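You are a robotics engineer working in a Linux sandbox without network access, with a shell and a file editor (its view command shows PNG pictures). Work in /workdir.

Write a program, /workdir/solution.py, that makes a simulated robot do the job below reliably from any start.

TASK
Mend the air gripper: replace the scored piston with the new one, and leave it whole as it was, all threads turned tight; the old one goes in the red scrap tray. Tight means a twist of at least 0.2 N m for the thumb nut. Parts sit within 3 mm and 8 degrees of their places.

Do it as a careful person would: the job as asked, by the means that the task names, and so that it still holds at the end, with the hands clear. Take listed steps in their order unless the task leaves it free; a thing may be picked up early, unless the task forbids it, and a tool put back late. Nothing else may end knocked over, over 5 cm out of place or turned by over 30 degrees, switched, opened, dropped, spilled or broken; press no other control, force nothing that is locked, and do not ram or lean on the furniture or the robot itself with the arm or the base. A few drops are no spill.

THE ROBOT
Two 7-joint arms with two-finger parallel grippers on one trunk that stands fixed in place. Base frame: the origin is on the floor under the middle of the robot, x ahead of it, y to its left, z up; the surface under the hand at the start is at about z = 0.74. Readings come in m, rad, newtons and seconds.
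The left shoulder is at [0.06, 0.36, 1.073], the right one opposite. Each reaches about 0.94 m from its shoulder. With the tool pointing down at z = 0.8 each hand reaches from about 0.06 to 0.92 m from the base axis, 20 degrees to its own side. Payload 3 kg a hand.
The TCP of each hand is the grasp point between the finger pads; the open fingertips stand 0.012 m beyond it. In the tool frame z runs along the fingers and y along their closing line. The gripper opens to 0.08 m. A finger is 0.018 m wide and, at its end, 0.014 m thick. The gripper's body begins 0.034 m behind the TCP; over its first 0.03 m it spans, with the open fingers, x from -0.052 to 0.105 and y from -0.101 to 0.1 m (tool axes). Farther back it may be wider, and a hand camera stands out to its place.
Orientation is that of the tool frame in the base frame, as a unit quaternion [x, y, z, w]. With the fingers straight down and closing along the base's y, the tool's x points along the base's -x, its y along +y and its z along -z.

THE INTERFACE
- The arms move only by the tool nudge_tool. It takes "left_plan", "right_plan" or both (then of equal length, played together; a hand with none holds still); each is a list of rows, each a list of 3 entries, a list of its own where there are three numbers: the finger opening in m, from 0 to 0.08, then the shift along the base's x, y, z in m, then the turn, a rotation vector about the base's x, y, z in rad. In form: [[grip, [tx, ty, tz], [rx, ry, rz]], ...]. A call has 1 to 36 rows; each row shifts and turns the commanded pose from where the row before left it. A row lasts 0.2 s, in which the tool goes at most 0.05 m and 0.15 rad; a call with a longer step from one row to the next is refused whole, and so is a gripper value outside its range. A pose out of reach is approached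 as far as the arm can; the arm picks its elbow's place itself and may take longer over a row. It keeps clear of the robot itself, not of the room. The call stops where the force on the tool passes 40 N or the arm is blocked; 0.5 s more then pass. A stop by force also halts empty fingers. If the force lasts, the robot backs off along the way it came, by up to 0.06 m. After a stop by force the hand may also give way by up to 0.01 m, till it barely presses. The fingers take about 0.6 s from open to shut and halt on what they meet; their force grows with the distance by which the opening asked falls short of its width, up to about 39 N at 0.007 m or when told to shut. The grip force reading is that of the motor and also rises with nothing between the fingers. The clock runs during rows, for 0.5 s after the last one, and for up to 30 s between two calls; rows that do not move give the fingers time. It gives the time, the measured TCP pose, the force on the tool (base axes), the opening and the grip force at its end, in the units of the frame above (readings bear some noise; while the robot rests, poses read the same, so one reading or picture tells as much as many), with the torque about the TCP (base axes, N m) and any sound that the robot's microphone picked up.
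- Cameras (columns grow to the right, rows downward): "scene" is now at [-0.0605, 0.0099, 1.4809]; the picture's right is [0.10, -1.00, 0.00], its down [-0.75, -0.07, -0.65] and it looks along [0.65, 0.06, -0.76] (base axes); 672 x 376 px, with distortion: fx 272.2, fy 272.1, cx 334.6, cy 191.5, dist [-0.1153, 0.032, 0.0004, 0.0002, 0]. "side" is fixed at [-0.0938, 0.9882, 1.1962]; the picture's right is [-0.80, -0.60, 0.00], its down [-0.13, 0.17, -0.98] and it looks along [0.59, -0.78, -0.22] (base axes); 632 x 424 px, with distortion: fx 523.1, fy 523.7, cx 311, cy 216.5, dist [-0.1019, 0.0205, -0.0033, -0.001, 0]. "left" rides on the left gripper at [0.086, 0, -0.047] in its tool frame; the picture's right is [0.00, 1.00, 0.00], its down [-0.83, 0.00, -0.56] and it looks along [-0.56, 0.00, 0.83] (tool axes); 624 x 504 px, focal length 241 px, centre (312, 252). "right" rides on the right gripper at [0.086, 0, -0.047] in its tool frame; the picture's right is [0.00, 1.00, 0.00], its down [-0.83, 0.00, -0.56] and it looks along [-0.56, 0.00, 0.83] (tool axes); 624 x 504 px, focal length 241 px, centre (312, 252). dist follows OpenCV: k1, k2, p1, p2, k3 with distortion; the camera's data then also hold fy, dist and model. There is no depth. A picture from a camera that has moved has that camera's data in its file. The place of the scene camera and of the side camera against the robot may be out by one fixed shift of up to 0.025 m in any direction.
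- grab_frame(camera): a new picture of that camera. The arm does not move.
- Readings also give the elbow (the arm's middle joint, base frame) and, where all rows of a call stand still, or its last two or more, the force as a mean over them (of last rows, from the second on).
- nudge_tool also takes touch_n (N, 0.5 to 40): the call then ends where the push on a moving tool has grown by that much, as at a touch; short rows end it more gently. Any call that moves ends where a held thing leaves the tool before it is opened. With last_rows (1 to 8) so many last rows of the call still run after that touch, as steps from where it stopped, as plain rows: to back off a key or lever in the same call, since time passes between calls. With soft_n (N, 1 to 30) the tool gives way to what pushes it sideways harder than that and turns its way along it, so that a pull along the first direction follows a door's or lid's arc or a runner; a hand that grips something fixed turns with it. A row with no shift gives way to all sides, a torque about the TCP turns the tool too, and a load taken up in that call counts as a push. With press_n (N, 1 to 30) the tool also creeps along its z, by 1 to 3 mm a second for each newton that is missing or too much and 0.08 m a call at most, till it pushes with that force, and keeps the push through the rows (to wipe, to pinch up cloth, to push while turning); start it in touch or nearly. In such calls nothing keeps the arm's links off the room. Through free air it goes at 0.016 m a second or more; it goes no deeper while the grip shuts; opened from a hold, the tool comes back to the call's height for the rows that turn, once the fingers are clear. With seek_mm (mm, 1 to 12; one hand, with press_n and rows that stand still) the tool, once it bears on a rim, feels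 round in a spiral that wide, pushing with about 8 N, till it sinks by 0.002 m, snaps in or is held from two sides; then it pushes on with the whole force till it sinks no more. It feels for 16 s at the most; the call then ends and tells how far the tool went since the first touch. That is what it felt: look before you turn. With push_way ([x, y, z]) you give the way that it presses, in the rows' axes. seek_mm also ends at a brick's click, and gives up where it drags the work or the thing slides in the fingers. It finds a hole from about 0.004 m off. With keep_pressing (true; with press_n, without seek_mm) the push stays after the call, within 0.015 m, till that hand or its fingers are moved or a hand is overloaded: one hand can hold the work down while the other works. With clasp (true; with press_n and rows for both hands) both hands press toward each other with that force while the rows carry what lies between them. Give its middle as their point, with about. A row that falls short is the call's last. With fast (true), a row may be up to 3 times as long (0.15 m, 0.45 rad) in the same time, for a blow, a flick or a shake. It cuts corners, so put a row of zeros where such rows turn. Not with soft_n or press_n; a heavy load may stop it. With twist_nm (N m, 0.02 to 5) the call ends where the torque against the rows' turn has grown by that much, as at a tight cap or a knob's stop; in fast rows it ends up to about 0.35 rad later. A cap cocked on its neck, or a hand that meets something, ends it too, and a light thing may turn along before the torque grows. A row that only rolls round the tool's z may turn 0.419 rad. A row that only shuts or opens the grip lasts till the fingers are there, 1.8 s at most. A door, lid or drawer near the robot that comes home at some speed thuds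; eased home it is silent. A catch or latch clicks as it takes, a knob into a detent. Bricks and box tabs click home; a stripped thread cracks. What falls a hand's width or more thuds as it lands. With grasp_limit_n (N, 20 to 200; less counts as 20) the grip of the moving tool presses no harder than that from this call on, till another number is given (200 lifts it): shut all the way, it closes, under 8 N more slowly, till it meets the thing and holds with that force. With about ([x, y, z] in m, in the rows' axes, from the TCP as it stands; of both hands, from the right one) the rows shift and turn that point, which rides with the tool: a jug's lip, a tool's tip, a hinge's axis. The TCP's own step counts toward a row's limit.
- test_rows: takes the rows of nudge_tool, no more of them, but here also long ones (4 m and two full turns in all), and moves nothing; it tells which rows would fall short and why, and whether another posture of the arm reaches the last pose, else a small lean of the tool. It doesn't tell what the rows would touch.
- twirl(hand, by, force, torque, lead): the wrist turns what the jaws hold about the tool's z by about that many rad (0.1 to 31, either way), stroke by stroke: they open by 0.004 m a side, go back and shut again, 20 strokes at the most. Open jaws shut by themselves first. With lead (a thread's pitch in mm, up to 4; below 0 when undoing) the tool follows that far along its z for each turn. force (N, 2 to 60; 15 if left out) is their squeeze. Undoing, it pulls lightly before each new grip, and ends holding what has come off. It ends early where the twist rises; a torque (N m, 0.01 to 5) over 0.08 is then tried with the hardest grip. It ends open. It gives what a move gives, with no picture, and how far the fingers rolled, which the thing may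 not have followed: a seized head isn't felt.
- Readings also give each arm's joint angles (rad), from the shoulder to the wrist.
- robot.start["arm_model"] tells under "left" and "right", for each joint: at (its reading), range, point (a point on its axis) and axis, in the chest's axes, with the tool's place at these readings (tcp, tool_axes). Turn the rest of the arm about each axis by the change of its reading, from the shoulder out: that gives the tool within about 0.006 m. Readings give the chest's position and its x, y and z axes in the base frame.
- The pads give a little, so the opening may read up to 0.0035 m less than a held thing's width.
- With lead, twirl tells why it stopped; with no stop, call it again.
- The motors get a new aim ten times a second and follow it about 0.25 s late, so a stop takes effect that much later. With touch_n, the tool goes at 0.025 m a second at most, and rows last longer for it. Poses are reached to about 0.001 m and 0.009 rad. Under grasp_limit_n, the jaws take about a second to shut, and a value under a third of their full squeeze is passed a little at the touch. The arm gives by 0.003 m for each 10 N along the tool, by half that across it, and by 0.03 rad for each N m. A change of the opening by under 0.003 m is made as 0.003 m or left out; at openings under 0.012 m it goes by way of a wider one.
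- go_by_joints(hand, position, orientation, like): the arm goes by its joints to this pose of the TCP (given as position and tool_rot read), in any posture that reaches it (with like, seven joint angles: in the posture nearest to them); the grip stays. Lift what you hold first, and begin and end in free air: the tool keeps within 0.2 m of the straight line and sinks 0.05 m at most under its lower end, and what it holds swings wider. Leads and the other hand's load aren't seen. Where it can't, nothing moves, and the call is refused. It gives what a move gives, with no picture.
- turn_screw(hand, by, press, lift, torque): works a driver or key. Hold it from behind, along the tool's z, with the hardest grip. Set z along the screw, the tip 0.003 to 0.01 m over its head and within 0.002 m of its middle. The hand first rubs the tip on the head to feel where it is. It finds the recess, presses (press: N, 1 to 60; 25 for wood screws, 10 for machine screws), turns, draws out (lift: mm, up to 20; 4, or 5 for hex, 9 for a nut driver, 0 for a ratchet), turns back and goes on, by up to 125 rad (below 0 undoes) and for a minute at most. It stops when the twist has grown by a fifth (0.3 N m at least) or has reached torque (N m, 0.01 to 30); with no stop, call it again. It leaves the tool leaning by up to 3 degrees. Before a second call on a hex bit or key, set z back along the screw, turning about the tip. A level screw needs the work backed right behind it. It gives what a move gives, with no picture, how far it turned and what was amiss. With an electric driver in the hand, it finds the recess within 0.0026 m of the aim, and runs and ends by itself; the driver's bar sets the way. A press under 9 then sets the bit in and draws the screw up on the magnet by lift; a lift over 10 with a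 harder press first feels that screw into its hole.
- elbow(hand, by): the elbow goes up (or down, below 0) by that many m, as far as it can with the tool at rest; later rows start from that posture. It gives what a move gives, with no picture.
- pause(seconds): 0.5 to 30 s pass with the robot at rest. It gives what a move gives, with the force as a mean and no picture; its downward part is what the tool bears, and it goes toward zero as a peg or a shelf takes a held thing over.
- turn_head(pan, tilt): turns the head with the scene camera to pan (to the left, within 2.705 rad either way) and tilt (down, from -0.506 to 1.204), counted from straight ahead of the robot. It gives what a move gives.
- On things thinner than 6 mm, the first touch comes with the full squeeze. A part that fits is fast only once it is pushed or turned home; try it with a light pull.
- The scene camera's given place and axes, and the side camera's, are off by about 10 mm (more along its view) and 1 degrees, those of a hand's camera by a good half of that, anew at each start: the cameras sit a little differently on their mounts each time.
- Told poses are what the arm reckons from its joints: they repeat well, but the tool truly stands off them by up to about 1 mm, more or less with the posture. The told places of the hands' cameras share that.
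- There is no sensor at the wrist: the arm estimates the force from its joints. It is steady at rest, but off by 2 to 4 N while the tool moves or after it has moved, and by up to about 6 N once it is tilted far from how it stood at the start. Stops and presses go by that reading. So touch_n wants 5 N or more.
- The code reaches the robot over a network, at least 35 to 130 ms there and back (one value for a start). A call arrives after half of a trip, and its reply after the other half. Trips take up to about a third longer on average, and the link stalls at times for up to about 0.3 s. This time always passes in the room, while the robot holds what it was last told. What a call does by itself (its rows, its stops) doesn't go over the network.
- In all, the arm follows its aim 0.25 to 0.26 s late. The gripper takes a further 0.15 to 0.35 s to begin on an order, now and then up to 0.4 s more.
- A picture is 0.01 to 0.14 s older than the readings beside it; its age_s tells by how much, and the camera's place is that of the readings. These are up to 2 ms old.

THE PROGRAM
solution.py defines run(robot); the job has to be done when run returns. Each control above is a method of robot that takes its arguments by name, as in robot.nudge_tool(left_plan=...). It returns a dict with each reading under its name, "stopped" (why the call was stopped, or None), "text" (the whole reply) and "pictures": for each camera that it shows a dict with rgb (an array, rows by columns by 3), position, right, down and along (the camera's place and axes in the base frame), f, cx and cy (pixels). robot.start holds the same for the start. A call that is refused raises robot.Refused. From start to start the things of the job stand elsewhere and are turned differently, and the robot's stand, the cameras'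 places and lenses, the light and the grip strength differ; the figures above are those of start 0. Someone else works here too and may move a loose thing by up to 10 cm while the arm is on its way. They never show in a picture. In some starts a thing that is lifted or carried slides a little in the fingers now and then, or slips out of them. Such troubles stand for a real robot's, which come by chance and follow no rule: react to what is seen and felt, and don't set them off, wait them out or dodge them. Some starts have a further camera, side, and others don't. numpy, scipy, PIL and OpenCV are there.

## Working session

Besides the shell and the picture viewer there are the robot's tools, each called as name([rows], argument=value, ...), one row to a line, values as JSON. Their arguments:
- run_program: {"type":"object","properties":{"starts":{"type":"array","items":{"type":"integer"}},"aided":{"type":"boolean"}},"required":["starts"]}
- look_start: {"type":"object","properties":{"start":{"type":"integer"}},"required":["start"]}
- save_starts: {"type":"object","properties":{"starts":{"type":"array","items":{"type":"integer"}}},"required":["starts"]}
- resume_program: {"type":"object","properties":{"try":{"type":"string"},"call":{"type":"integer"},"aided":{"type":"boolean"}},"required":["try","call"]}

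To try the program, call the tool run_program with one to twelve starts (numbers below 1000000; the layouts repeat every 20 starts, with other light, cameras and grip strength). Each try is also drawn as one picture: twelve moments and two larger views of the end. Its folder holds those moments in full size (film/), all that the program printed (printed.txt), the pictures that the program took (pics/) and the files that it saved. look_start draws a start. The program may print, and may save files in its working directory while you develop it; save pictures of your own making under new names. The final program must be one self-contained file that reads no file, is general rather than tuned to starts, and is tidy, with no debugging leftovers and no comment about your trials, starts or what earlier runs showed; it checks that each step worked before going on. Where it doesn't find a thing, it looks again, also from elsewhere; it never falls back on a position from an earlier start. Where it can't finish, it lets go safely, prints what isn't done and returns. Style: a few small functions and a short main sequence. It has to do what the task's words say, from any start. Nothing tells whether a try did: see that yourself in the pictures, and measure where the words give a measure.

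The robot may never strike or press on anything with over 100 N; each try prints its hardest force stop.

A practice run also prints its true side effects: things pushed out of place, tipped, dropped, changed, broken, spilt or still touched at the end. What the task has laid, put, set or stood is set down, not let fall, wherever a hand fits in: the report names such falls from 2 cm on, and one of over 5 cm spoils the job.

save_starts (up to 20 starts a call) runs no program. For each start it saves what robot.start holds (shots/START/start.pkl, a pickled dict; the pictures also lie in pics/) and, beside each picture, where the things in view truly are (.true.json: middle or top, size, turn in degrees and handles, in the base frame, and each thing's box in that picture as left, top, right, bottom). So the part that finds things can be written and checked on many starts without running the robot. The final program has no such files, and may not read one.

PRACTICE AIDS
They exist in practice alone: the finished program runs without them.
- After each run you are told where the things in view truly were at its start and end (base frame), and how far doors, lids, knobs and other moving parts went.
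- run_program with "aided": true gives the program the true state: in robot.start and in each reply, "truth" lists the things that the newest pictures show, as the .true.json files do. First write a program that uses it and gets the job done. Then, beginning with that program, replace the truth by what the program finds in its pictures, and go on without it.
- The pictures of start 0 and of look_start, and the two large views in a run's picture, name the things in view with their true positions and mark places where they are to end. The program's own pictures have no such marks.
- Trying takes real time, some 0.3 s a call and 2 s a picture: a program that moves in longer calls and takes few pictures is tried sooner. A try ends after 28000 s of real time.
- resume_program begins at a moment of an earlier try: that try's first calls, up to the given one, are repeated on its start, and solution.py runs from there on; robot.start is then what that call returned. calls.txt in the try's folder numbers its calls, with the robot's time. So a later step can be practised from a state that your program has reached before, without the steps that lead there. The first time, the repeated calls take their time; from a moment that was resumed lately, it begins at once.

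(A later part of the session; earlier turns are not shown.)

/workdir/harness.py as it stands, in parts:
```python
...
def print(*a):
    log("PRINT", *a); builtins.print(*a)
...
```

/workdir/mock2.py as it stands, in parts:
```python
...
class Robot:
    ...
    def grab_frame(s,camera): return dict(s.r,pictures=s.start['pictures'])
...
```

run_program(starts=[112,113,114,115,116,117,118,119,120,121,122,123], aided=false)

```text
start 112: the program ran to its end; ended at 1378 s after 755 calls; force stops 1, the hardest at 40 N; side effects: none; picture: runs/027_start112/film.png
truly, at the start (base frame, m): new piston middle [0.625, 0.257, 0.77], turned -164.0 degrees; guide plate middle [0.62, 0.1, 0.813], turned -90.0 degrees; brass wedge middle [0.62, 0.1, 0.82], turned -90.0 degrees; gripper jaw middle [0.62, 0.069, 0.847], turned -90.0 degrees; gripper jaw middle [0.62, 0.13, 0.847], turned 90.0 degrees; cover plate middle [0.62, 0.1, 0.834], turned -90.0 degrees; thumb nut middle [0.62, 0.17, 0.848], turned -90.0 degrees; thumb nut middle [0.62, 0.03, 0.848], turned -90.0 degrees; scrap top [0.61, -0.24, 0.744], turned -90.0 degrees; red scrap tray middle [0.61, -0.24, 0.757], turned -90.0 degrees; leaflet middle [0.93, 0.029, 0.873], turned -88.0 degrees
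truly, at the end (base frame, m): new piston middle [0.62, 0.1, 0.794], turned -164.0 degrees; guide plate middle [0.62, 0.1, 0.813], turned -90.0 degrees; brass wedge middle [0.62, 0.1, 0.82], turned -90.0 degrees; gripper jaw middle [0.62, 0.07, 0.847], turned -90.0 degrees; gripper jaw middle [0.621, 0.131, 0.847], turned 90.0 degrees; cover plate middle [0.62, 0.1, 0.834], turned -90.0 degrees; thumb nut middle [0.62, 0.17, 0.848], turned -132.0 degrees; thumb nut middle [0.62, 0.03, 0.848], turned -115.0 degrees; scored piston middle [0.611, -0.241, 0.774], turned -90.0 degrees; scrap top [0.61, -0.24, 0.744], turned -90.0 degrees

start 113: the program ran to its end; ended at 1434 s after 773 calls; force stops 0; side effects: none; picture: runs/027_start113/film.png
truly, at the start (base frame, m): new piston middle [0.544, 0.221, 0.77], turned -11.0 degrees; guide plate middle [0.62, 0.1, 0.813], turned -90.0 degrees; brass wedge middle [0.62, 0.1, 0.82], turned -90.0 degrees; gripper jaw middle [0.62, 0.069, 0.847], turned -90.0 degrees; gripper jaw middle [0.62, 0.13, 0.847], turned 90.0 degrees; cover plate middle [0.62, 0.1, 0.834], turned -90.0 degrees; thumb nut middle [0.62, 0.17, 0.848], turned -90.0 degrees; thumb nut middle [0.62, 0.03, 0.848], turned -90.0 degrees; scrap top [0.61, -0.24, 0.744], turned -90.0 degrees; red scrap tray middle [0.61, -0.24, 0.757], turned -90.0 degrees; leaflet middle [0.788, 0.239, 0.873], turned -89.0 degrees
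truly, at the end (base frame, m): new piston middle [0.621, 0.1, 0.794], turned -26.0 degrees; guide plate middle [0.62, 0.1, 0.813], turned -90.0 degrees; brass wedge middle [0.621, 0.1, 0.82], turned -90.0 degrees; gripper jaw middle [0.62, 0.068, 0.847], turned -90.0 degrees; gripper jaw middle [0.62, 0.13, 0.847], turned 90.0 degrees; cover plate middle [0.619, 0.1, 0.834], turned -90.0 degrees; thumb nut middle [0.62, 0.17, 0.848], turned -120.0 degrees; thumb nut middle [0.62, 0.03, 0.848], turned -115.0 degrees; scored piston middle [0.611, -0.241, 0.774], turned -85.0 degrees; scrap top [0.61, -0.24, 0.744], turned -90.0 degrees
Trying again: the fingers have not closed on the thumb nut.

start 114: the program ran to its end; ended at 1353 s after 741 calls; force stops 0; side effects: none; picture: runs/027_start114/film.png
truly, at the start (base frame, m): new piston middle [0.667, 0.109, 0.77], turned -148.0 degrees; guide plate middle [0.57, 0.15, 0.813], turned -90.0 degrees; brass wedge middle [0.57, 0.15, 0.82], turned -90.0 degrees; gripper jaw middle [0.57, 0.119, 0.847], turned -90.0 degrees; gripper jaw middle [0.57, 0.18, 0.847], turned 90.0 degrees; cover plate middle [0.57, 0.15, 0.834], turned -90.0 degrees; thumb nut middle [0.57, 0.22, 0.848], turned -90.0 degrees; thumb nut middle [0.57, 0.08, 0.848], turned -90.0 degrees; scrap top [0.56, -0.19, 0.744], turned -90.0 degrees; red scrap tray middle [0.56, -0.19, 0.757], turned -90.0 degrees
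truly, at the end (base frame, m): new piston middle [0.57, 0.15, 0.794], turned -132.0 degrees; guide plate middle [0.57, 0.15, 0.813], turned -90.0 degrees; brass wedge middle [0.57, 0.15, 0.82], turned -90.0 degrees; gripper jaw middle [0.57, 0.12, 0.847], turned -90.0 degrees; gripper jaw middle [0.57, 0.18, 0.847], turned 90.0 degrees; cover plate middle [0.571, 0.15, 0.834], turned -90.0 degrees; thumb nut middle [0.57, 0.22, 0.848], turned -113.0 degrees; thumb nut middle [0.57, 0.08, 0.848], turned -114.0 degrees; scored piston middle [0.56, -0.191, 0.774], turned -90.0 degrees; scrap top [0.56, -0.19, 0.744], turned -90.0 degrees

start 115: the program ran to its end; ended at 1460 s after 756 calls; force stops 1, the hardest at 40 N; side effects: none; picture: runs/027_start115/film.png
truly, at the start (base frame, m): new piston middle [0.422, 0.058, 0.77], turned 113.0 degrees; guide plate middle [0.57, 0.05, 0.813], turned -90.0 degrees; brass wedge middle [0.57, 0.05, 0.82], turned -90.0 degrees; gripper jaw middle [0.57, 0.019, 0.847], turned -90.0 degrees; gripper jaw middle [0.57, 0.08, 0.847], turned 90.0 degrees; cover plate middle [0.57, 0.05, 0.834], turned -90.0 degrees; thumb nut middle [0.57, 0.12, 0.848], turned -90.0 degrees; thumb nut middle [0.57, -0.02, 0.848], turned -90.0 degrees; scrap top [0.56, -0.29, 0.744], turned -90.0 degrees; leaflet middle [0.781, 0.136, 0.873], turned -106.0 degrees; red scrap tray middle [0.56, -0.29, 0.757], turned -90.0 degrees
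truly, at the end (base frame, m): new piston middle [0.57, 0.05, 0.794], turned 98.0 degrees; guide plate middle [0.571, 0.05, 0.813], turned -90.0 degrees; gripper jaw middle [0.57, 0.019, 0.847], turned -91.0 degrees; gripper jaw middle [0.57, 0.081, 0.847], turned 90.0 degrees; cover plate middle [0.57, 0.05, 0.834], turned -90.0 degrees; thumb nut middle [0.57, 0.12, 0.848], turned -125.0 degrees; thumb nut middle [0.57, -0.02, 0.848], turned -117.0 degrees; scored piston middle [0.56, -0.291, 0.774], turned -90.0 degrees; scrap top [0.56, -0.29, 0.744], turned -90.0 degrees

start 116: the program ran to its end; ended at 1347 s after 745 calls; force stops 0; side effects: none; picture: runs/027_start116/film.png
truly, at the start (base frame, m): new piston middle [0.563, 0.367, 0.77], turned 85.0 degrees; guide plate middle [0.62, 0.1, 0.813], turned -90.0 degrees; brass wedge middle [0.62, 0.1, 0.82], turned -90.0 degrees; gripper jaw middle [0.62, 0.069, 0.847], turned -90.0 degrees; gripper jaw middle [0.62, 0.13, 0.847], turned 90.0 degrees; cover plate middle [0.62, 0.1, 0.834], turned -90.0 degrees; thumb nut middle [0.62, 0.17, 0.848], turned -90.0 degrees; thumb nut middle [0.62, 0.03, 0.848], turned -90.0 degrees; scrap top [0.61, -0.24, 0.744], turned -90.0 degrees; red scrap tray middle [0.61, -0.24, 0.757], turned -90.0 degrees; leaflet middle [0.821, 0.168, 0.873], turned -89.0 degrees
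truly, at the end (base frame, m): new piston middle [0.62, 0.1, 0.794], turned 84.0 degrees; guide plate middle [0.62, 0.1, 0.813], turned -90.0 degrees; brass wedge middle [0.62, 0.1, 0.82], turned -90.0 degrees; gripper jaw middle [0.62, 0.07, 0.847], turned -90.0 degrees; gripper jaw middle [0.62, 0.131, 0.847], turned 90.0 degrees; cover plate middle [0.62, 0.101, 0.834], turned -90.0 degrees; thumb nut middle [0.62, 0.17, 0.848], turned -117.0 degrees; thumb nut middle [0.62, 0.03, 0.848], turned -116.0 degrees; scored piston middle [0.609, -0.239, 0.774], turned -89.0 degrees; scrap top [0.61, -0.24, 0.744], turned -90.0 degrees

start 117: the program ran to its end; ended at 1630 s after 888 calls; force stops 0; side effects: none; picture: runs/027_start117/film.png
truly, at the start (base frame, m): new piston middle [0.387, 0.052, 0.77], turned -118.0 degrees; guide plate middle [0.57, -0.05, 0.813], turned -90.0 degrees; brass wedge middle [0.57, -0.05, 0.82], turned -90.0 degrees; gripper jaw middle [0.57, -0.081, 0.847], turned -90.0 degrees; gripper jaw middle [0.57, -0.02, 0.847], turned 90.0 degrees; cover plate middle [0.57, -0.05, 0.834], turned -90.0 degrees; thumb nut middle [0.57, 0.02, 0.848], turned -90.0 degrees; thumb nut middle [0.57, -0.12, 0.848], turned -90.0 degrees; scrap top [0.56, -0.39, 0.744], turned -90.0 degrees; red scrap tray middle [0.56, -0.39, 0.757], turned -90.0 degrees; leaflet middle [0.748, -0.052, 0.873], turned -95.0 degrees
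truly, at the end (base frame, m): new piston middle [0.57, -0.05, 0.794], turned -118.0 degrees; guide plate middle [0.571, -0.05, 0.813], turned -90.0 degrees; brass wedge middle [0.571, -0.05, 0.82], turned -90.0 degrees; gripper jaw middle [0.571, -0.081, 0.847], turned -90.0 degrees; gripper jaw middle [0.57, -0.02, 0.847], turned 90.0 degrees; cover plate middle [0.57, -0.05, 0.834], turned -90.0 degrees; thumb nut middle [0.57, 0.02, 0.848], turned -119.0 degrees; thumb nut middle [0.57, -0.12, 0.848], turned -115.0 degrees; scored piston middle [0.56, -0.391, 0.774], turned -90.0 degrees; scrap top [0.56, -0.39, 0.744], turned -90.0 degrees
Trying again: the left hand was stopped on its way, or has lost its load.
Trying again: the jaw could not be set down as planned.
Trying again: the left hand has met something on its way down.

start 118: the program ran to its end; ended at 1351 s after 745 calls; force stops 0; side effects: none; picture: runs/027_start118/film.png
truly, at the start (base frame, m): new piston middle [0.58, 0.241, 0.77], turned -80.0 degrees; guide plate middle [0.62, 0.0, 0.813], turned -90.0 degrees; brass wedge middle [0.62, 0.0, 0.82], turned -90.0 degrees; gripper jaw middle [0.62, -0.031, 0.847], turned -90.0 degrees; gripper jaw middle [0.62, 0.03, 0.847], turned 90.0 degrees; cover plate middle [0.62, 0.0, 0.834], turned -90.0 degrees; thumb nut middle [0.62, 0.07, 0.848], turned -90.0 degrees; thumb nut middle [0.62, -0.07, 0.848], turned -90.0 degrees; scrap top [0.61, -0.34, 0.744], turned -90.0 degrees; red scrap tray middle [0.61, -0.34, 0.757], turned -90.0 degrees
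truly, at the end (base frame, m): new piston middle [0.62, 0.0, 0.794], turned -81.0 degrees; guide plate middle [0.62, 0.0, 0.813], turned -90.0 degrees; brass wedge middle [0.62, 0.0, 0.82], turned -90.0 degrees; gripper jaw middle [0.62, -0.031, 0.847], turned -90.0 degrees; gripper jaw middle [0.62, 0.03, 0.847], turned 90.0 degrees; cover plate middle [0.62, -0.001, 0.834], turned -90.0 degrees; thumb nut middle [0.62, 0.07, 0.848], turned -116.0 degrees; thumb nut middle [0.62, -0.07, 0.848], turned -116.0 degrees; scored piston middle [0.609, -0.34, 0.774], turned -91.0 degrees; scrap top [0.61, -0.34, 0.744], turned -90.0 degrees

start 119: the program ran to its end; ended at 1585 s after 893 calls; force stops 0; side effects: none; picture: runs/027_start119/film.png
truly, at the start (base frame, m): new piston middle [0.633, 0.198, 0.77], turned 156.0 degrees; guide plate middle [0.57, 0.05, 0.813], turned -90.0 degrees; brass wedge middle [0.57, 0.05, 0.82], turned -90.0 degrees; gripper jaw middle [0.57, 0.019, 0.847], turned -90.0 degrees; gripper jaw middle [0.57, 0.08, 0.847], turned 90.0 degrees; cover plate middle [0.57, 0.05, 0.834], turned -90.0 degrees; thumb nut middle [0.57, 0.12, 0.848], turned -90.0 degrees; thumb nut middle [0.57, -0.02, 0.848], turned -90.0 degrees; scrap top [0.56, -0.29, 0.744], turned -90.0 degrees; red scrap tray middle [0.56, -0.29, 0.757], turned -90.0 degrees
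truly, at the end (base frame, m): new piston middle [0.571, 0.05, 0.794], turned 24.0 degrees; guide plate middle [0.57, 0.05, 0.813], turned -90.0 degrees; brass wedge middle [0.571, 0.05, 0.82], turned -91.0 degrees; gripper jaw middle [0.571, 0.019, 0.847], turned -90.0 degrees; gripper jaw middle [0.57, 0.08, 0.847], turned 90.0 degrees; cover plate middle [0.57, 0.05, 0.834], turned -90.0 degrees; thumb nut middle [0.57, 0.12, 0.848], turned -115.0 degrees; thumb nut middle [0.57, -0.02, 0.848], turned -115.0 degrees; scored piston middle [0.561, -0.29, 0.774], turned -90.0 degrees; scrap top [0.56, -0.29, 0.744], turned -90.0 degrees
Trying again: the left hand was stopped on its way, or has lost its load.
Trying again: the left hand was stopped on its way, or has lost its load.

start 120: the program ran to its end; ended at 1410 s after 744 calls; force stops 0; side effects: none; picture: runs/027_start120/film.png
truly, at the start (base frame, m): new piston middle [0.652, 0.164, 0.77], turned 118.0 degrees; guide plate middle [0.57, 0.15, 0.813], turned -90.0 degrees; brass wedge middle [0.57, 0.15, 0.82], turned -90.0 degrees; gripper jaw middle [0.57, 0.119, 0.847], turned -90.0 degrees; gripper jaw middle [0.57, 0.181, 0.847], turned 90.0 degrees; cover plate middle [0.57, 0.15, 0.834], turned -90.0 degrees; thumb nut middle [0.57, 0.22, 0.848], turned -90.0 degrees; thumb nut middle [0.57, 0.08, 0.848], turned -90.0 degrees; scrap top [0.56, -0.19, 0.744], turned -90.0 degrees; red scrap tray middle [0.56, -0.19, 0.757], turned -90.0 degrees
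truly, at the end (base frame, m): new piston middle [0.57, 0.15, 0.794], turned 119.0 degrees; guide plate middle [0.57, 0.15, 0.813], turned -90.0 degrees; brass wedge middle [0.57, 0.15, 0.82], turned -90.0 degrees; gripper jaw middle [0.57, 0.119, 0.847], turned -90.0 degrees; gripper jaw middle [0.57, 0.18, 0.847], turned 90.0 degrees; cover plate middle [0.57, 0.151, 0.834], turned -90.0 degrees; thumb nut middle [0.57, 0.22, 0.848], turned -114.0 degrees; thumb nut middle [0.57, 0.08, 0.848], turned -115.0 degrees; scored piston middle [0.56, -0.19, 0.774], turned -90.0 degrees; scrap top [0.56, -0.19, 0.744], turned -90.0 degrees

start 121: the program ran to its end; ended at 1439 s after 747 calls; force stops 0; side effects: none; picture: runs/027_start121/film.png
truly, at the start (base frame, m): new piston middle [0.608, 0.26, 0.77], turned -168.0 degrees; guide plate middle [0.62, 0.1, 0.813], turned -90.0 degrees; brass wedge middle [0.62, 0.1, 0.82], turned -90.0 degrees; gripper jaw middle [0.62, 0.069, 0.847], turned -90.0 degrees; gripper jaw middle [0.62, 0.13, 0.847], turned 90.0 degrees; cover plate middle [0.62, 0.1, 0.834], turned -90.0 degrees; thumb nut middle [0.62, 0.17, 0.848], turned -90.0 degrees; thumb nut middle [0.62, 0.03, 0.848], turned -90.0 degrees; scrap top [0.61, -0.24, 0.744], turned -90.0 degrees; red scrap tray middle [0.61, -0.24, 0.757], turned -90.0 degrees
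truly, at the end (base frame, m): new piston middle [0.62, 0.1, 0.794], turned -166.0 degrees; guide plate middle [0.62, 0.1, 0.813], turned -90.0 degrees; brass wedge middle [0.62, 0.1, 0.82], turned -89.0 degrees; gripper jaw middle [0.621, 0.07, 0.847], turned -90.0 degrees; gripper jaw middle [0.62, 0.13, 0.847], turned 90.0 degrees; cover plate middle [0.62, 0.1, 0.834], turned -90.0 degrees; thumb nut middle [0.62, 0.17, 0.848], turned -120.0 degrees; thumb nut middle [0.62, 0.03, 0.848], turned -114.0 degrees; scored piston middle [0.609, -0.24, 0.774], turned -90.0 degrees; scrap top [0.61, -0.24, 0.744], turned -90.0 degrees

start 122: the program ran to its end; ended at 1532 s after 821 calls; force stops 0; side effects: none; picture: runs/027_start122/film.png
truly, at the start (base frame, m): new piston middle [0.527, 0.127, 0.77], turned -173.0 degrees; guide plate middle [0.67, 0.15, 0.813], turned -90.0 degrees; brass wedge middle [0.67, 0.15, 0.82], turned -90.0 degrees; gripper jaw middle [0.67, 0.119, 0.847], turned -90.0 degrees; gripper jaw middle [0.67, 0.18, 0.847], turned 90.0 degrees; cover plate middle [0.67, 0.15, 0.834], turned -90.0 degrees; thumb nut middle [0.67, 0.22, 0.848], turned -90.0 degrees; thumb nut middle [0.67, 0.08, 0.848], turned -90.0 degrees; scrap top [0.66, -0.19, 0.744], turned -90.0 degrees; red scrap tray middle [0.66, -0.19, 0.757], turned -90.0 degrees
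truly, at the end (base frame, m): new piston middle [0.671, 0.15, 0.794], turned -173.0 degrees; guide plate middle [0.671, 0.15, 0.813], turned -90.0 degrees; brass wedge middle [0.671, 0.15, 0.82], turned -90.0 degrees; gripper jaw middle [0.67, 0.119, 0.847], turned -90.0 degrees; gripper jaw middle [0.671, 0.18, 0.847], turned 90.0 degrees; cover plate middle [0.67, 0.15, 0.834], turned -90.0 degrees; thumb nut middle [0.67, 0.22, 0.848], turned -83.0 degrees; thumb nut middle [0.67, 0.08, 0.848], turned -116.0 degrees; scored piston middle [0.659, -0.19, 0.774], turned -90.0 degrees; scrap top [0.66, -0.19, 0.744], turned -90.0 degrees
Trying again: the left hand was stopped on its way, or has lost its load.

start 123: the program ran to its end; ended at 1406 s after 746 calls; force stops 0; side effects: none; picture: runs/027_start123/film.png
truly, at the start (base frame, m): new piston middle [0.436, 0.134, 0.77], turned 161.0 degrees; guide plate middle [0.57, 0.15, 0.813], turned -90.0 degrees; brass wedge middle [0.57, 0.15, 0.82], turned -90.0 degrees; gripper jaw middle [0.57, 0.119, 0.847], turned -90.0 degrees; gripper jaw middle [0.57, 0.181, 0.847], turned 90.0 degrees; cover plate middle [0.57, 0.15, 0.834], turned -90.0 degrees; thumb nut middle [0.57, 0.22, 0.848], turned -90.0 degrees; thumb nut middle [0.57, 0.08, 0.848], turned -90.0 degrees; scrap top [0.56, -0.19, 0.744], turned -90.0 degrees; leaflet middle [0.805, 0.254, 0.873], turned -108.0 degrees; red scrap tray middle [0.56, -0.19, 0.757], turned -90.0 degrees
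truly, at the end (base frame, m): new piston middle [0.57, 0.15, 0.794], turned 162.0 degrees; guide plate middle [0.57, 0.15, 0.813], turned -90.0 degrees; brass wedge middle [0.57, 0.15, 0.82], turned -90.0 degrees; gripper jaw middle [0.57, 0.12, 0.847], turned -90.0 degrees; gripper jaw middle [0.57, 0.182, 0.847], turned 90.0 degrees; cover plate middle [0.571, 0.149, 0.834], turned -90.0 degrees; thumb nut middle [0.57, 0.22, 0.848], turned -115.0 degrees; thumb nut middle [0.57, 0.08, 0.848], turned -116.0 degrees; scored piston middle [0.56, -0.191, 0.774], turned -90.0 degrees; scrap top [0.56, -0.19, 0.744], turned -90.0 degrees
```

View /workdir/runs/027_start122/film.png

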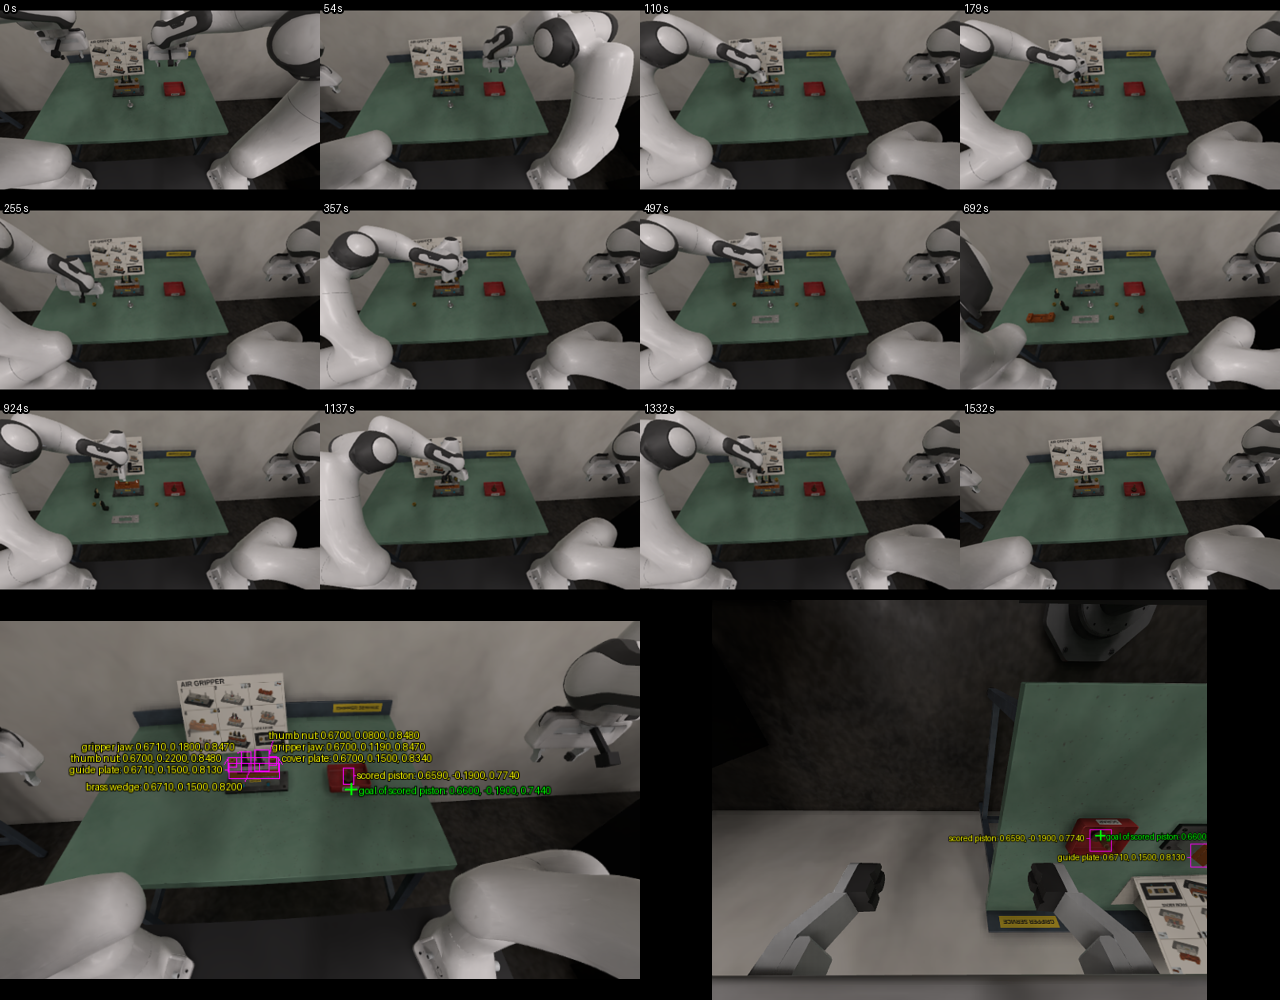

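View /workdir/runs/027_start115/film.png

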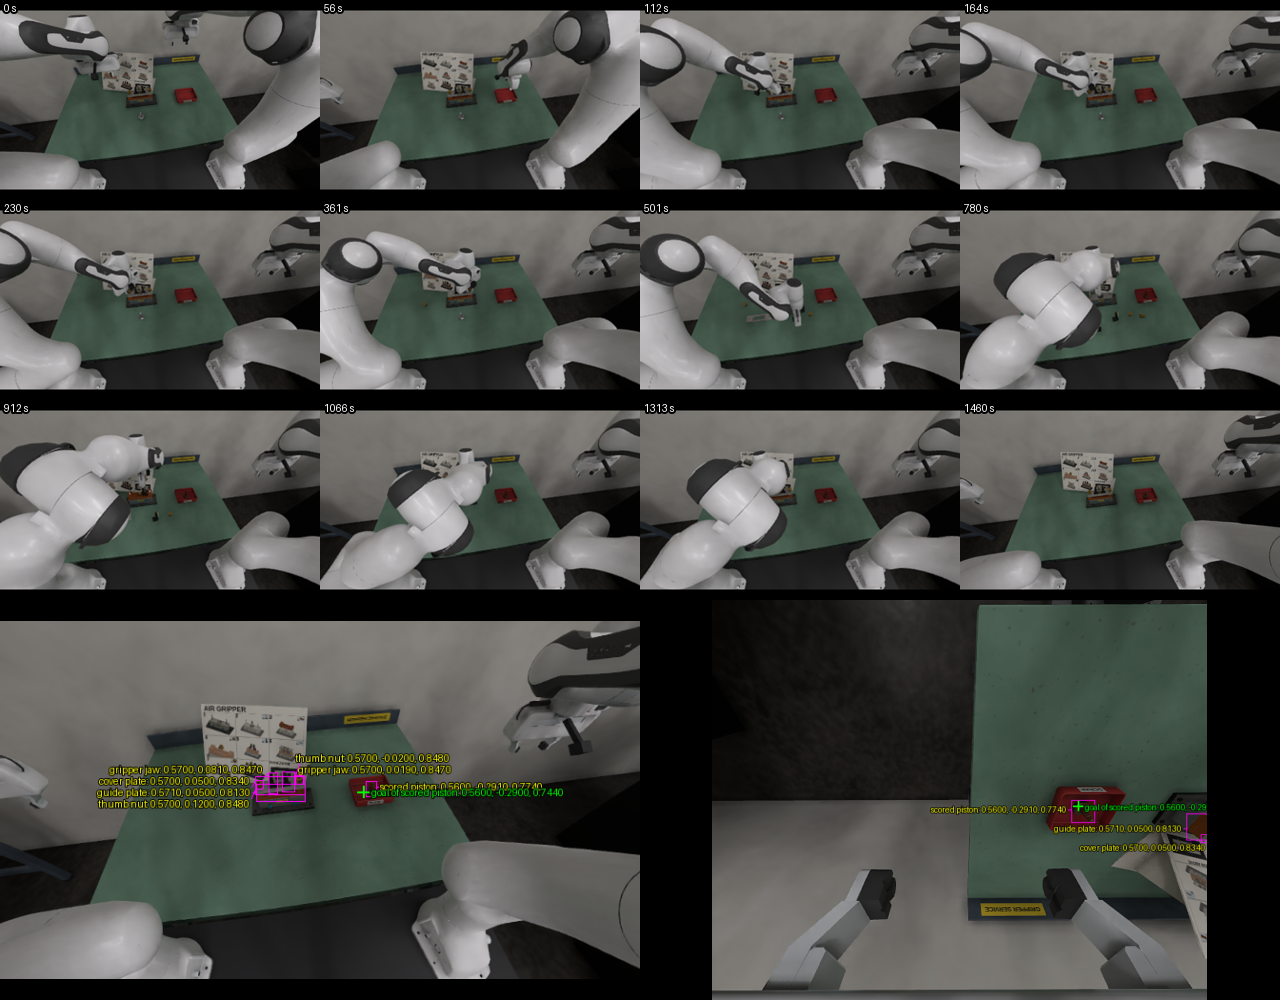

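```bash
cd /workdir; ls runs/027_start122 | head -20; cat ev.py; cat sheet.py; grep -n 'twirl\|go_by' runs/027_start122/calls.txt | cut -c1-260
```

```text
calls.txt
film
film.png
pics
printed.txt
solution.py
# the two pictures before and four after each recovery
import sys,glob,cv2,numpy as np
rows=[]
for run in sys.argv[1:]:
    C=[l.split() for l in open(f'runs/{run}/calls.txt')]
    G=[int(c[0]) for c in C if c[3]=='grab_frame']; J=[int(c[0]) for c in C if c[3]=='go_by_joints'][:-2:2]
    F=[f for f in sorted(glob.glob(f'runs/{run}/pics/*_*.png'),key=lambda f:int(f.split('/')[-1].split('_')[0])) if '/000_' not in f]
    for j in J:
        k=np.searchsorted(G,j); ims=[]
        print(run,j,' '.join(f'{c[3][:5]}:{float(c[1])-float(b[1]):.1f}' for b,c in zip(C[G[k-1]-1:j],C[G[k-1]:j])))
        for i in range(k-2,k+5):
            i=min(i,len(F)-1); im=(255*(cv2.imread(F[i])[::-1,::-1]/255.)**0.7).astype(np.uint8); im=cv2.resize(im,(285,230),interpolation=cv2.INTER_AREA)
            cv2.putText(im,f'{run[9:]} c{G[i]}'+(' after' if i>=k else ''),(4,16),0,0.5,(0,255,255),1); ims.append(im)
        rows.append(np.hstack(ims))
cv2.imwrite('v/a.png',np.vstack(rows[:6])); len(rows)>6 and cv2.imwrite('v/b.png',np.vstack(rows[6:]))
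import sys,glob,cv2,numpy as np
run,a,b=sys.argv[1],float(sys.argv[2]),float(sys.argv[3]); cols=int(sys.argv[4]) if len(sys.argv)>4 else 6
G=[(int(l.split()[0]),float(l.split()[1])) for l in open(f'runs/{run}/calls.txt') if 'grab_frame' in l]
F=[f for f in sorted(glob.glob(f'runs/{run}/pics/*_*.png'),key=lambda f:int(f.split('/')[-1].split('_')[0])) if '/000_' not in f]
print(len(G),len(F)); ims=[]
for f,(n,t) in zip(F,G):
    if a<=t<=b:
        im=(255*(cv2.imread(f)[::-1,::-1]/255.)**0.7).astype(np.uint8); im=cv2.resize(im,(2000//cols,2000*504//624//cols),interpolation=cv2.INTER_AREA)
        cv2.putText(im,f'{f.split("/")[-1][:3]} c{n} {t}',(4,16),0,0.5,(0,255,255),1); ims.append(im); print(f,n,t)
ims+=[ims[0]*0]*(-len(ims)%cols)
cv2.imwrite(sys.argv[5] if len(sys.argv)>5 else 'v/a.png',np.vstack([np.hstack(ims[k:k+cols]) for k in range(0,len(ims),cols)]))
677:677 1185.1 s twirl
679:679 1195.5 s twirl
681:681 1206.1 s twirl
683:683 1224.6 s twirl
687:687 1245.9 s twirl
715:715 1284.0 s go_by_joints
718:718 1287.8 s go_by_joints
794:794 1440.9 s twirl
796:796 1451.5 s twirl
798:798 1462.1 s twirl
800:800 1472.3 s twirl
802:802 1488.4 s twirl
806:806 1510.6 s twirl
818:818 1529.0 s go_by_joints
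821:821 1532.3 s go_by_joints
```

```bash
cd /workdir; python3 sheet.py 027_start122 1240 1540 5 v/a.png; python3 sheet.py 027_start115 870 1100 5 v/b.png | tail -3; sed -n 670,821p runs/027_start122/calls.txt | awk '{printf "%s:%s:%s ", $1,$2,substr($4,1,5)}'
```

```text
109 109
runs/027_start122/pics/746_left.png 692 1251.0
runs/027_start122/pics/750_left.png 696 1255.8
runs/027_start122/pics/754_left.png 700 1261.0
runs/027_start122/pics/759_left.png 704 1265.8
runs/027_start122/pics/778_left.png 723 1294.1
runs/027_start122/pics/782_left.png 727 1298.9
runs/027_start122/pics/786_left.png 731 1306.1
runs/027_start122/pics/790_left.png 735 1311.0
runs/027_start122/pics/794_left.png 739 1316.0
runs/027_start122/pics/798_left.png 743 1320.8
runs/027_start122/pics/808_left.png 752 1333.6
runs/027_start122/pics/869_left.png 811 1516.1
runs/027_start122/pics/873_left.png 815 1520.9
runs/027_start115/pics/642_left.png 589 1013.0
runs/027_start115/pics/646_left.png 593 1018.0
runs/027_start115/pics/655_left.png 602 1030.0
670:1161.3:nudge 671:1162.9:nudge 672:1166.3:nudge 673:1168.6:nudge 674:1172.2:nudge 675:1174.5:nudge 676:1177.9:nudge 677:1185.1:twirl 678:1188.3:nudge 679:1195.5:twirl 680:1198.9:nudge 681:1206.1:twirl 682:1209.5:nudge 683:1224.6:twirl 684:1227.8:nudge 685:1230.6:nudge 686:1233.6:nudge 687:1245.9:twirl 688:1247.3:nudge 689:1247.4:test_ 690:1249.8:nudge 691:1250.9:pause 692:1251.0:grab_ 693:1251.2:test_ 694:1254.6:nudge 695:1255.7:pause 696:1255.8:grab_ 697:1256.3:test_ 698:1259.8:nudge 699:1260.9:pause 700:1261.0:grab_ 701:1261.1:test_ 702:1264.5:nudge 703:1265.7:pause 704:1265.8:grab_ 705:1266.2:test_ 706:1267.8:nudge 707:1270.0:nudge 708:1271.9:nudge 709:1272.0:test_ 710:1273.2:nudge 711:1275.1:nudge 712:1276.5:nudge 713:1279.1:nudge 714:1282.5:nudge 715:1284.0:go_by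 716:1285.2:nudge 717:1286.4:nudge 718:1287.8:go_by 719:1289.0:nudge 720:1289.1:test_ 721:1292.9:nudge 722:1294.0:pause 723:1294.1:grab_ 724:1294.2:test_ 725:1297.7:nudge 726:1298.8:pause 727:1298.9:grab_ 728:1301.5:test_ 729:1304.9:nudge 730:1306.0:pause 731:1306.1:grab_ 732:1306.3:test_ 733:1309.8:nudge 734:1310.9:pause 735:1311.0:grab_ 736:1311.4:test_ 737:1314.8:nudge 738:1315.9:pause 739:1316.0:grab_ 740:1316.2:test_ 741:1319.6:nudge 742:1320.7:pause 743:1320.8:grab_ 744:1321.4:test_ 745:1324.4:nudge 746:1326.5:nudge 747:1328.4:nudge 748:1328.5:test_ 749:1329.8:nudge 750:1332.3:nudge 751:1333.5:pause 752:1333.6:grab_ 753:1337.2:nudge 754:1338.2:nudge 755:1340.2:nudge 756:1341.2:nudge 757:1344.4:nudge 758:1346.0:nudge 759:1349.2:nudge 760:1350.8:nudge 761:1354.2:nudge 762:1355.8:nudge 763:1359.0:nudge 764:1360.7:nudge 765:1364.3:nudge 766:1365.9:nudge 767:1369.1:nudge 768:1370.9:nudge 769:1374.3:nudge 770:1375.9:nudge 771:1379.1:nudge 772:1380.8:nudge 773:1384.2:nudge 774:1385.8:nudge 775:1389.2:nudge 776:1390.8:nudge 777:1394.0:nudge 778:1395.7:nudge 779:1399.0:nudge 780:1400.7:nudge 781:1404.0:nudge 782:1405.7:nudge 783:1409.1:nudge 784:1410.7:nudge 785:1413.9:nudge 786:1415.5:nudge 787:1418.9:nudge 788:1420.5:nudge 789:1423.7:nudge 790:1425.3:nudge 791:1428.5:nudge 792:1430.3:nudge 793:1433.7:nudge 794:1440.9:twirl 795:1444.3:nudge 796:1451.5:twirl 797:1454.9:nudge 798:1462.1:twirl 799:1465.1:nudge 800:1472.3:twirl 801:1475.5:nudge 802:1488.4:twirl 803:1491.0:nudge 804:1493.8:nudge 805:1496.8:nudge 806:1510.6:twirl 807:1512.0:nudge 808:1512.1:test_ 809:1514.9:nudge 810:1516.0:pause 811:1516.1:grab_ 812:1516.3:test_ 813:1519.7:nudge 814:1520.8:pause 815:1520.9:grab_ 816:1523.3:nudge 817:1527.7:nudge 818:1529.0:go_by 819:1530.2:nudge 820:1531.5:nudge 821:1532.3:go_by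 
```

View /workdir/v/a.png

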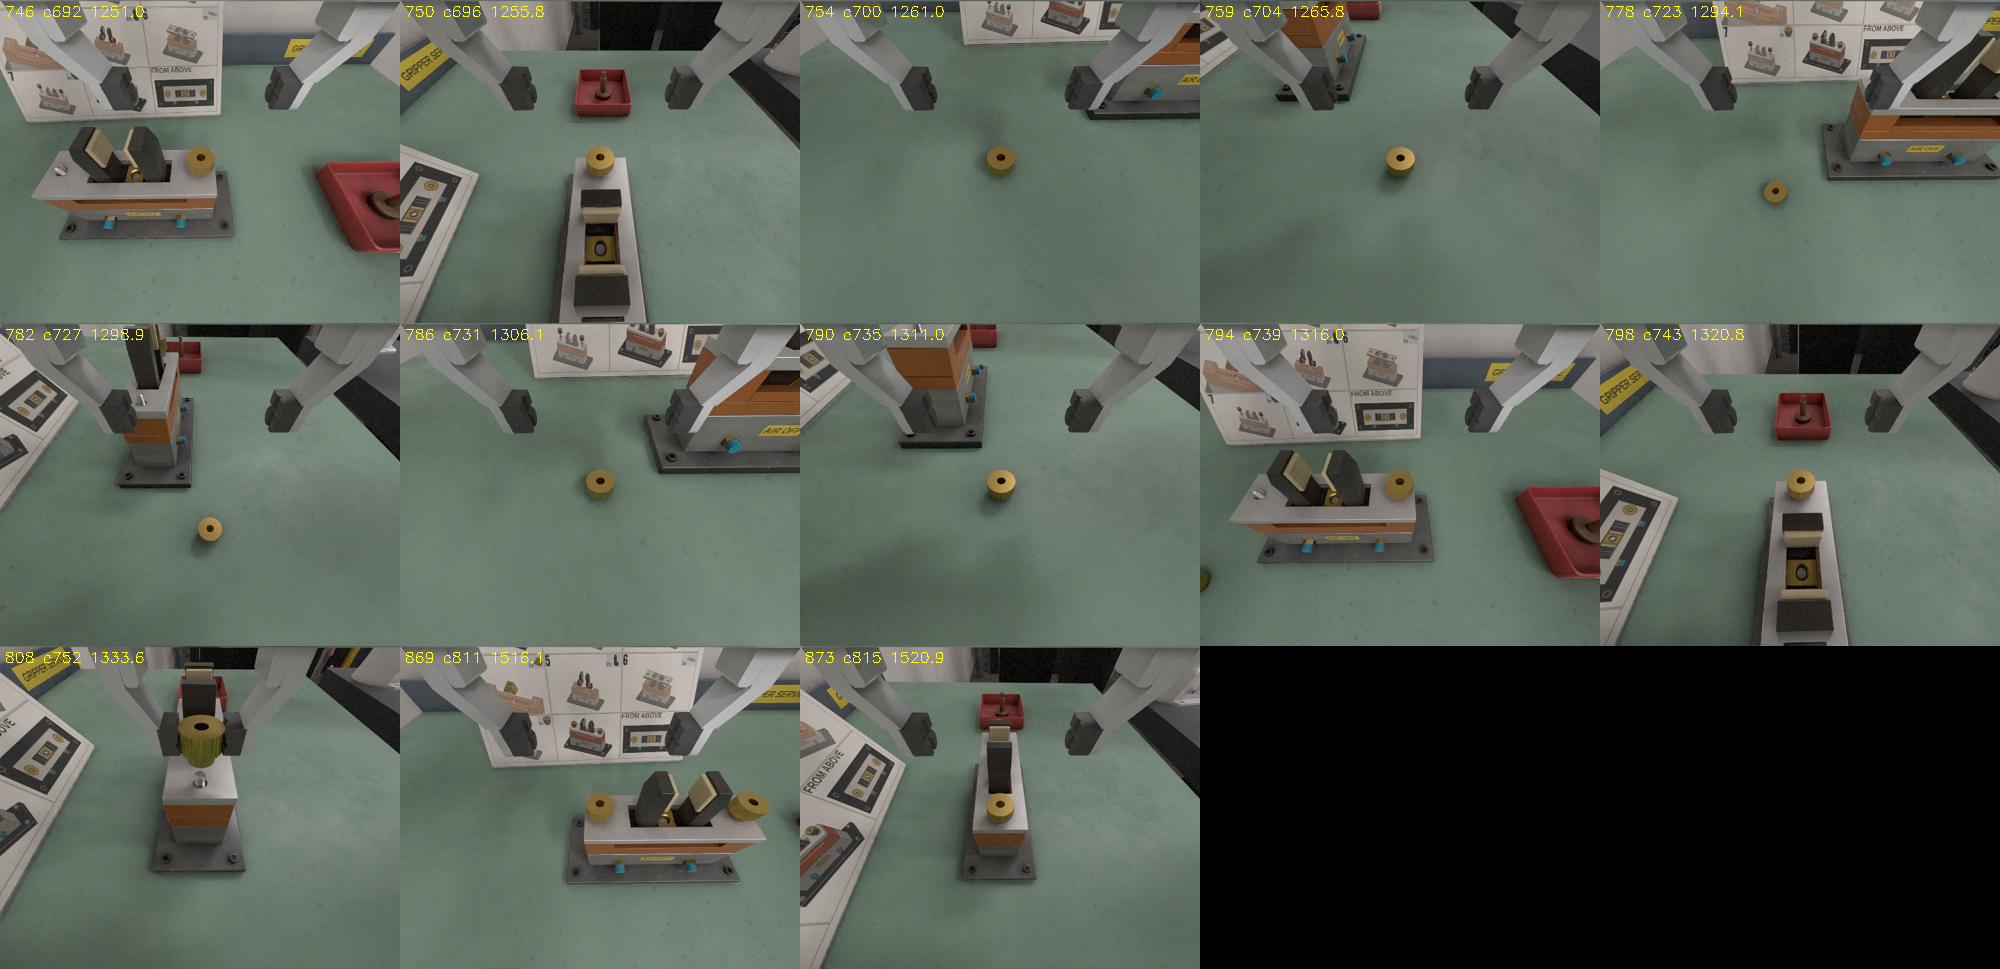

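View /workdir/v/b.png

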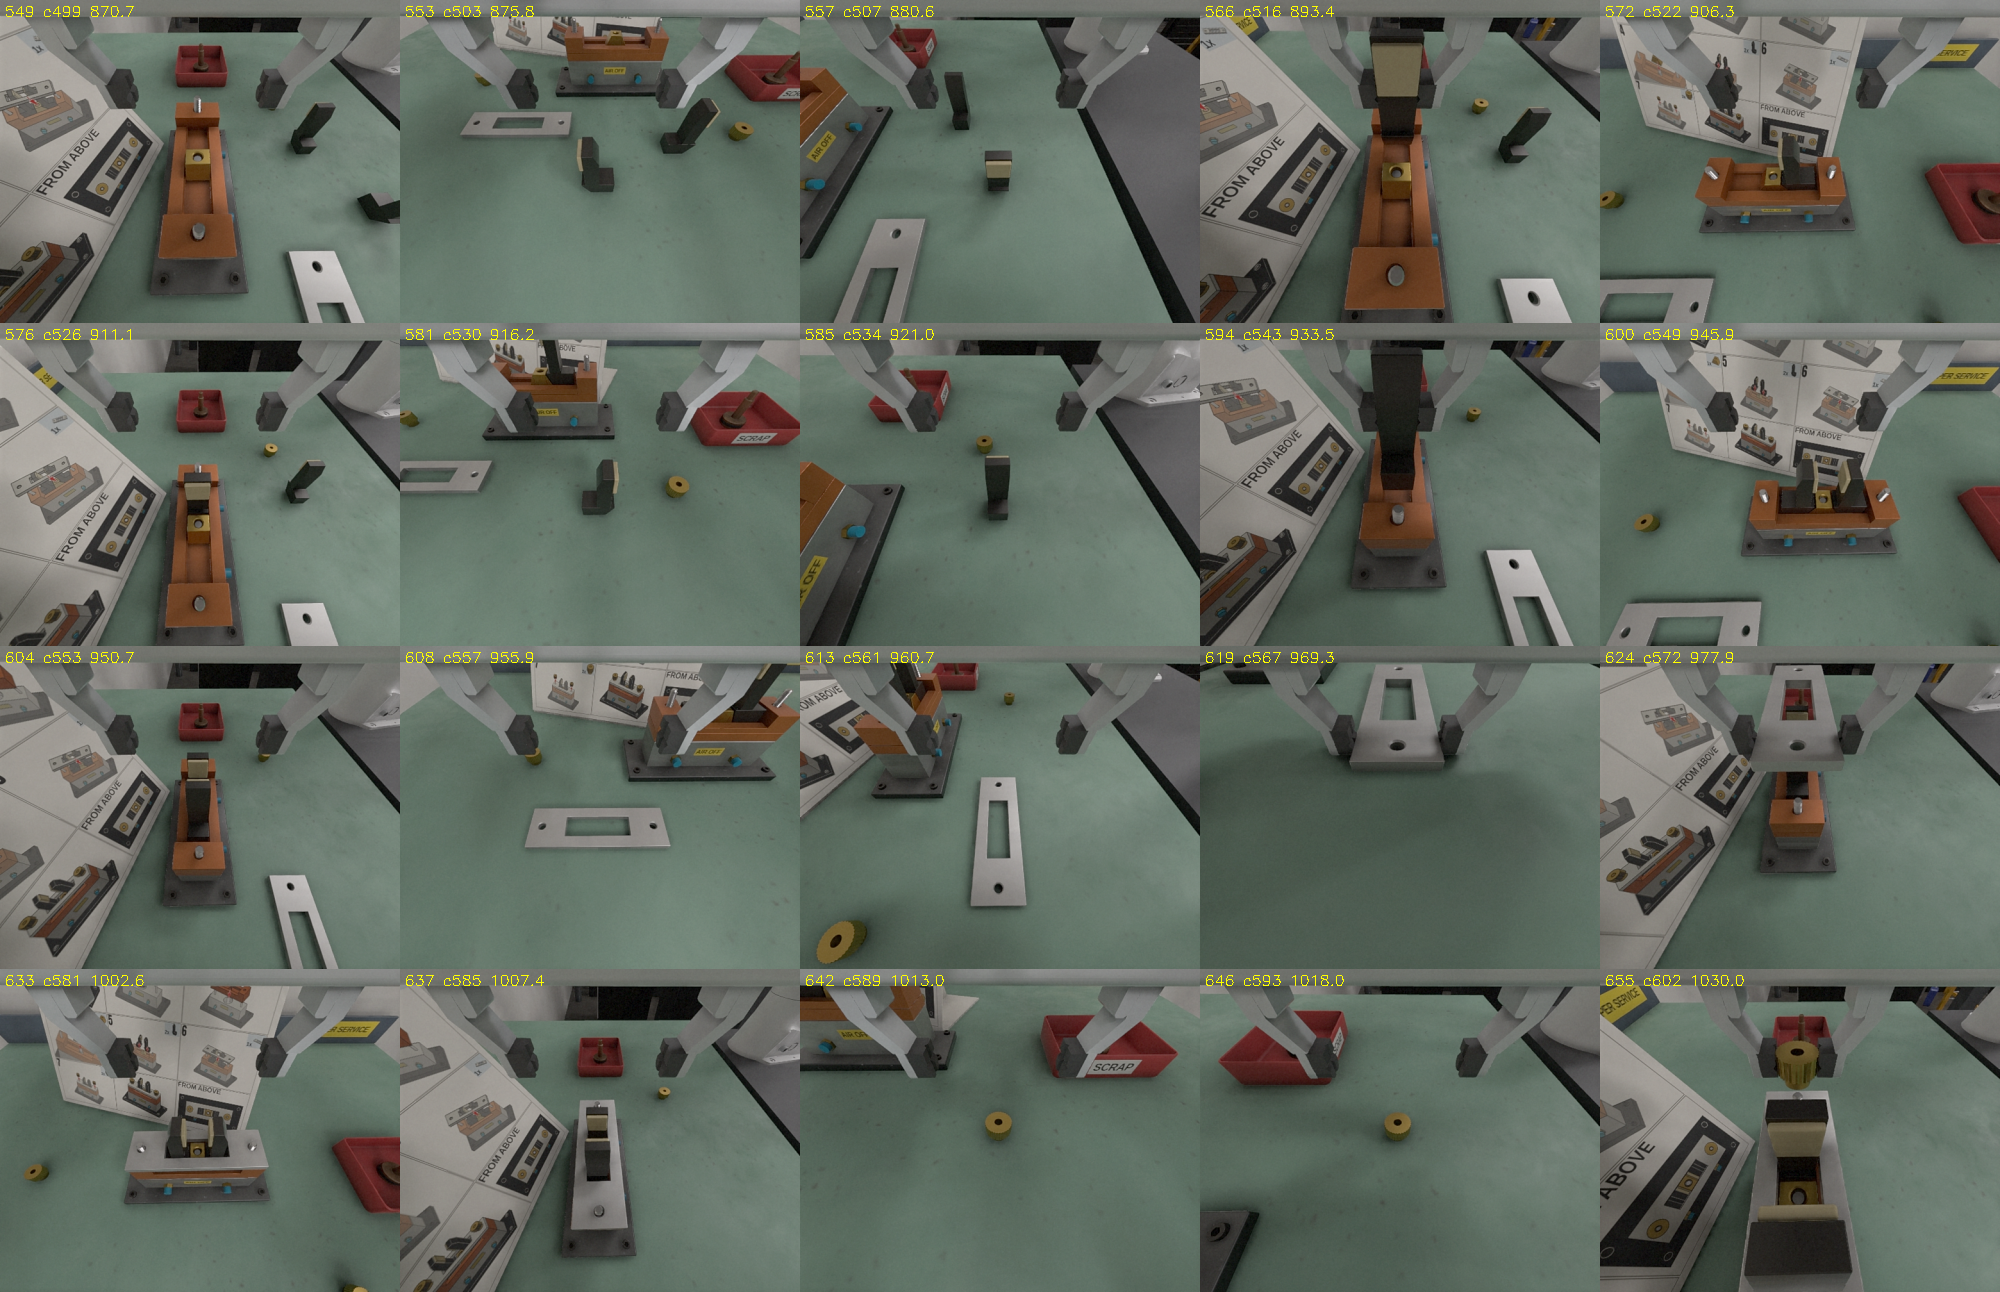

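```bash
cd /workdir; cat > solution.py <<'EOF'
import numpy as np
def nuts(robot, tag):
    r = robot.grab_frame(camera="left")
    print(tag, [(np.round(t['centre'], 5).tolist(), t['yaw']) for t in r['truth'] if t['name'] == 'thumb nut' and t['centre'][1] > 0.15])
def run(robot):
    print(robot.start['text'][:1500])
    nuts(robot, 'at resume')
EOF
```

```text
(no output)
```

resume_program(try="027_start122", call=802, aided=true)

```text
start 122: the program ran to its end; ended at 1489 s after 1 calls; force stops 0; side effects: none; picture: runs/028_start122/film.png
truly, at the start (base frame, m): new piston middle [0.527, 0.127, 0.77], turned -173.0 degrees; guide plate middle [0.67, 0.15, 0.813], turned -90.0 degrees; brass wedge middle [0.67, 0.15, 0.82], turned -90.0 degrees; gripper jaw middle [0.67, 0.119, 0.847], turned -90.0 degrees; gripper jaw middle [0.67, 0.18, 0.847], turned 90.0 degrees; cover plate middle [0.67, 0.15, 0.834], turned -90.0 degrees; thumb nut middle [0.67, 0.22, 0.848], turned -90.0 degrees; thumb nut middle [0.67, 0.08, 0.848], turned -90.0 degrees; scrap top [0.66, -0.19, 0.744], turned -90.0 degrees; red scrap tray middle [0.66, -0.19, 0.757], turned -90.0 degrees
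truly, at the end (base frame, m): new piston middle [0.671, 0.15, 0.794], turned -173.0 degrees; guide plate middle [0.671, 0.15, 0.813], turned -90.0 degrees; brass wedge middle [0.671, 0.15, 0.82], turned -90.0 degrees; gripper jaw middle [0.67, 0.119, 0.847], turned -90.0 degrees; gripper jaw middle [0.671, 0.18, 0.847], turned 90.0 degrees; cover plate middle [0.67, 0.15, 0.834], turned -90.0 degrees; thumb nut middle [0.67, 0.22, 0.848], turned -77.0 degrees; thumb nut middle [0.67, 0.08, 0.848], turned -116.0 degrees; scored piston middle [0.659, -0.19, 0.774], turned -90.0 degrees; scrap top [0.66, -0.19, 0.744], turned -90.0 degrees; leaflet middle [0.959, 0.245, 0.873], turned -87.0 degrees; red scrap tray middle [0.66, -0.19, 0.757], turned -90.0 degrees
time: 1488.4
left_position: [0.671, 0.2199, 0.8576]
left_tool_rot: [0.516, 0.857, 0.002, -0.001]
left_contact_force: [0.8, 2.7, 1.4]
left_mean force: [0.92, 2.61, 1.33]
left_moment: [-0.31, -0.13, -0.02]
left_finger_gap: 0.0394
left_gripper_force: 0.0
left_joint angles: [0.033, 0.532, 0.202, 1.92, -0.162, 0.707, -0.752]
left_elbow: [0.2891, 0.3358, 1.3041]
right_position: [0.3497, -0.6002, 1.1003]
right_tool_rot: [-0.001, 1.0, 0.0, -0.003]
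right_contact_force: [0.1, -1.3, -1.2]
right_mean force: [0.16, -1.05, -1.3]
right_moment: [0.13, 0.08, 0.06]
right_finger_gap: 0.0796
right_gripper_force: 0.1
right_joint angles: [0.127, -0.738, -0.695, 2.51, -0.468, 1.279, -0.279]
right_elbow: [-0.0981, -0.4332, 1.3499]
chest position: [-0.0, -0.0001, 1.0728]
chest axes: [[1.0, 0.0, 0.0], [0.0, 1.0, 0.0], [0.0, 0.0, 1.0]]
head pan, tilt: [-0.068, 0.833]
fingers rolled: 0.192
strokes: 2
stopped: the twist at the wrist rose to the torque asked for
at resume [([0.67, 0.22, 0.848], -77.0)]
```

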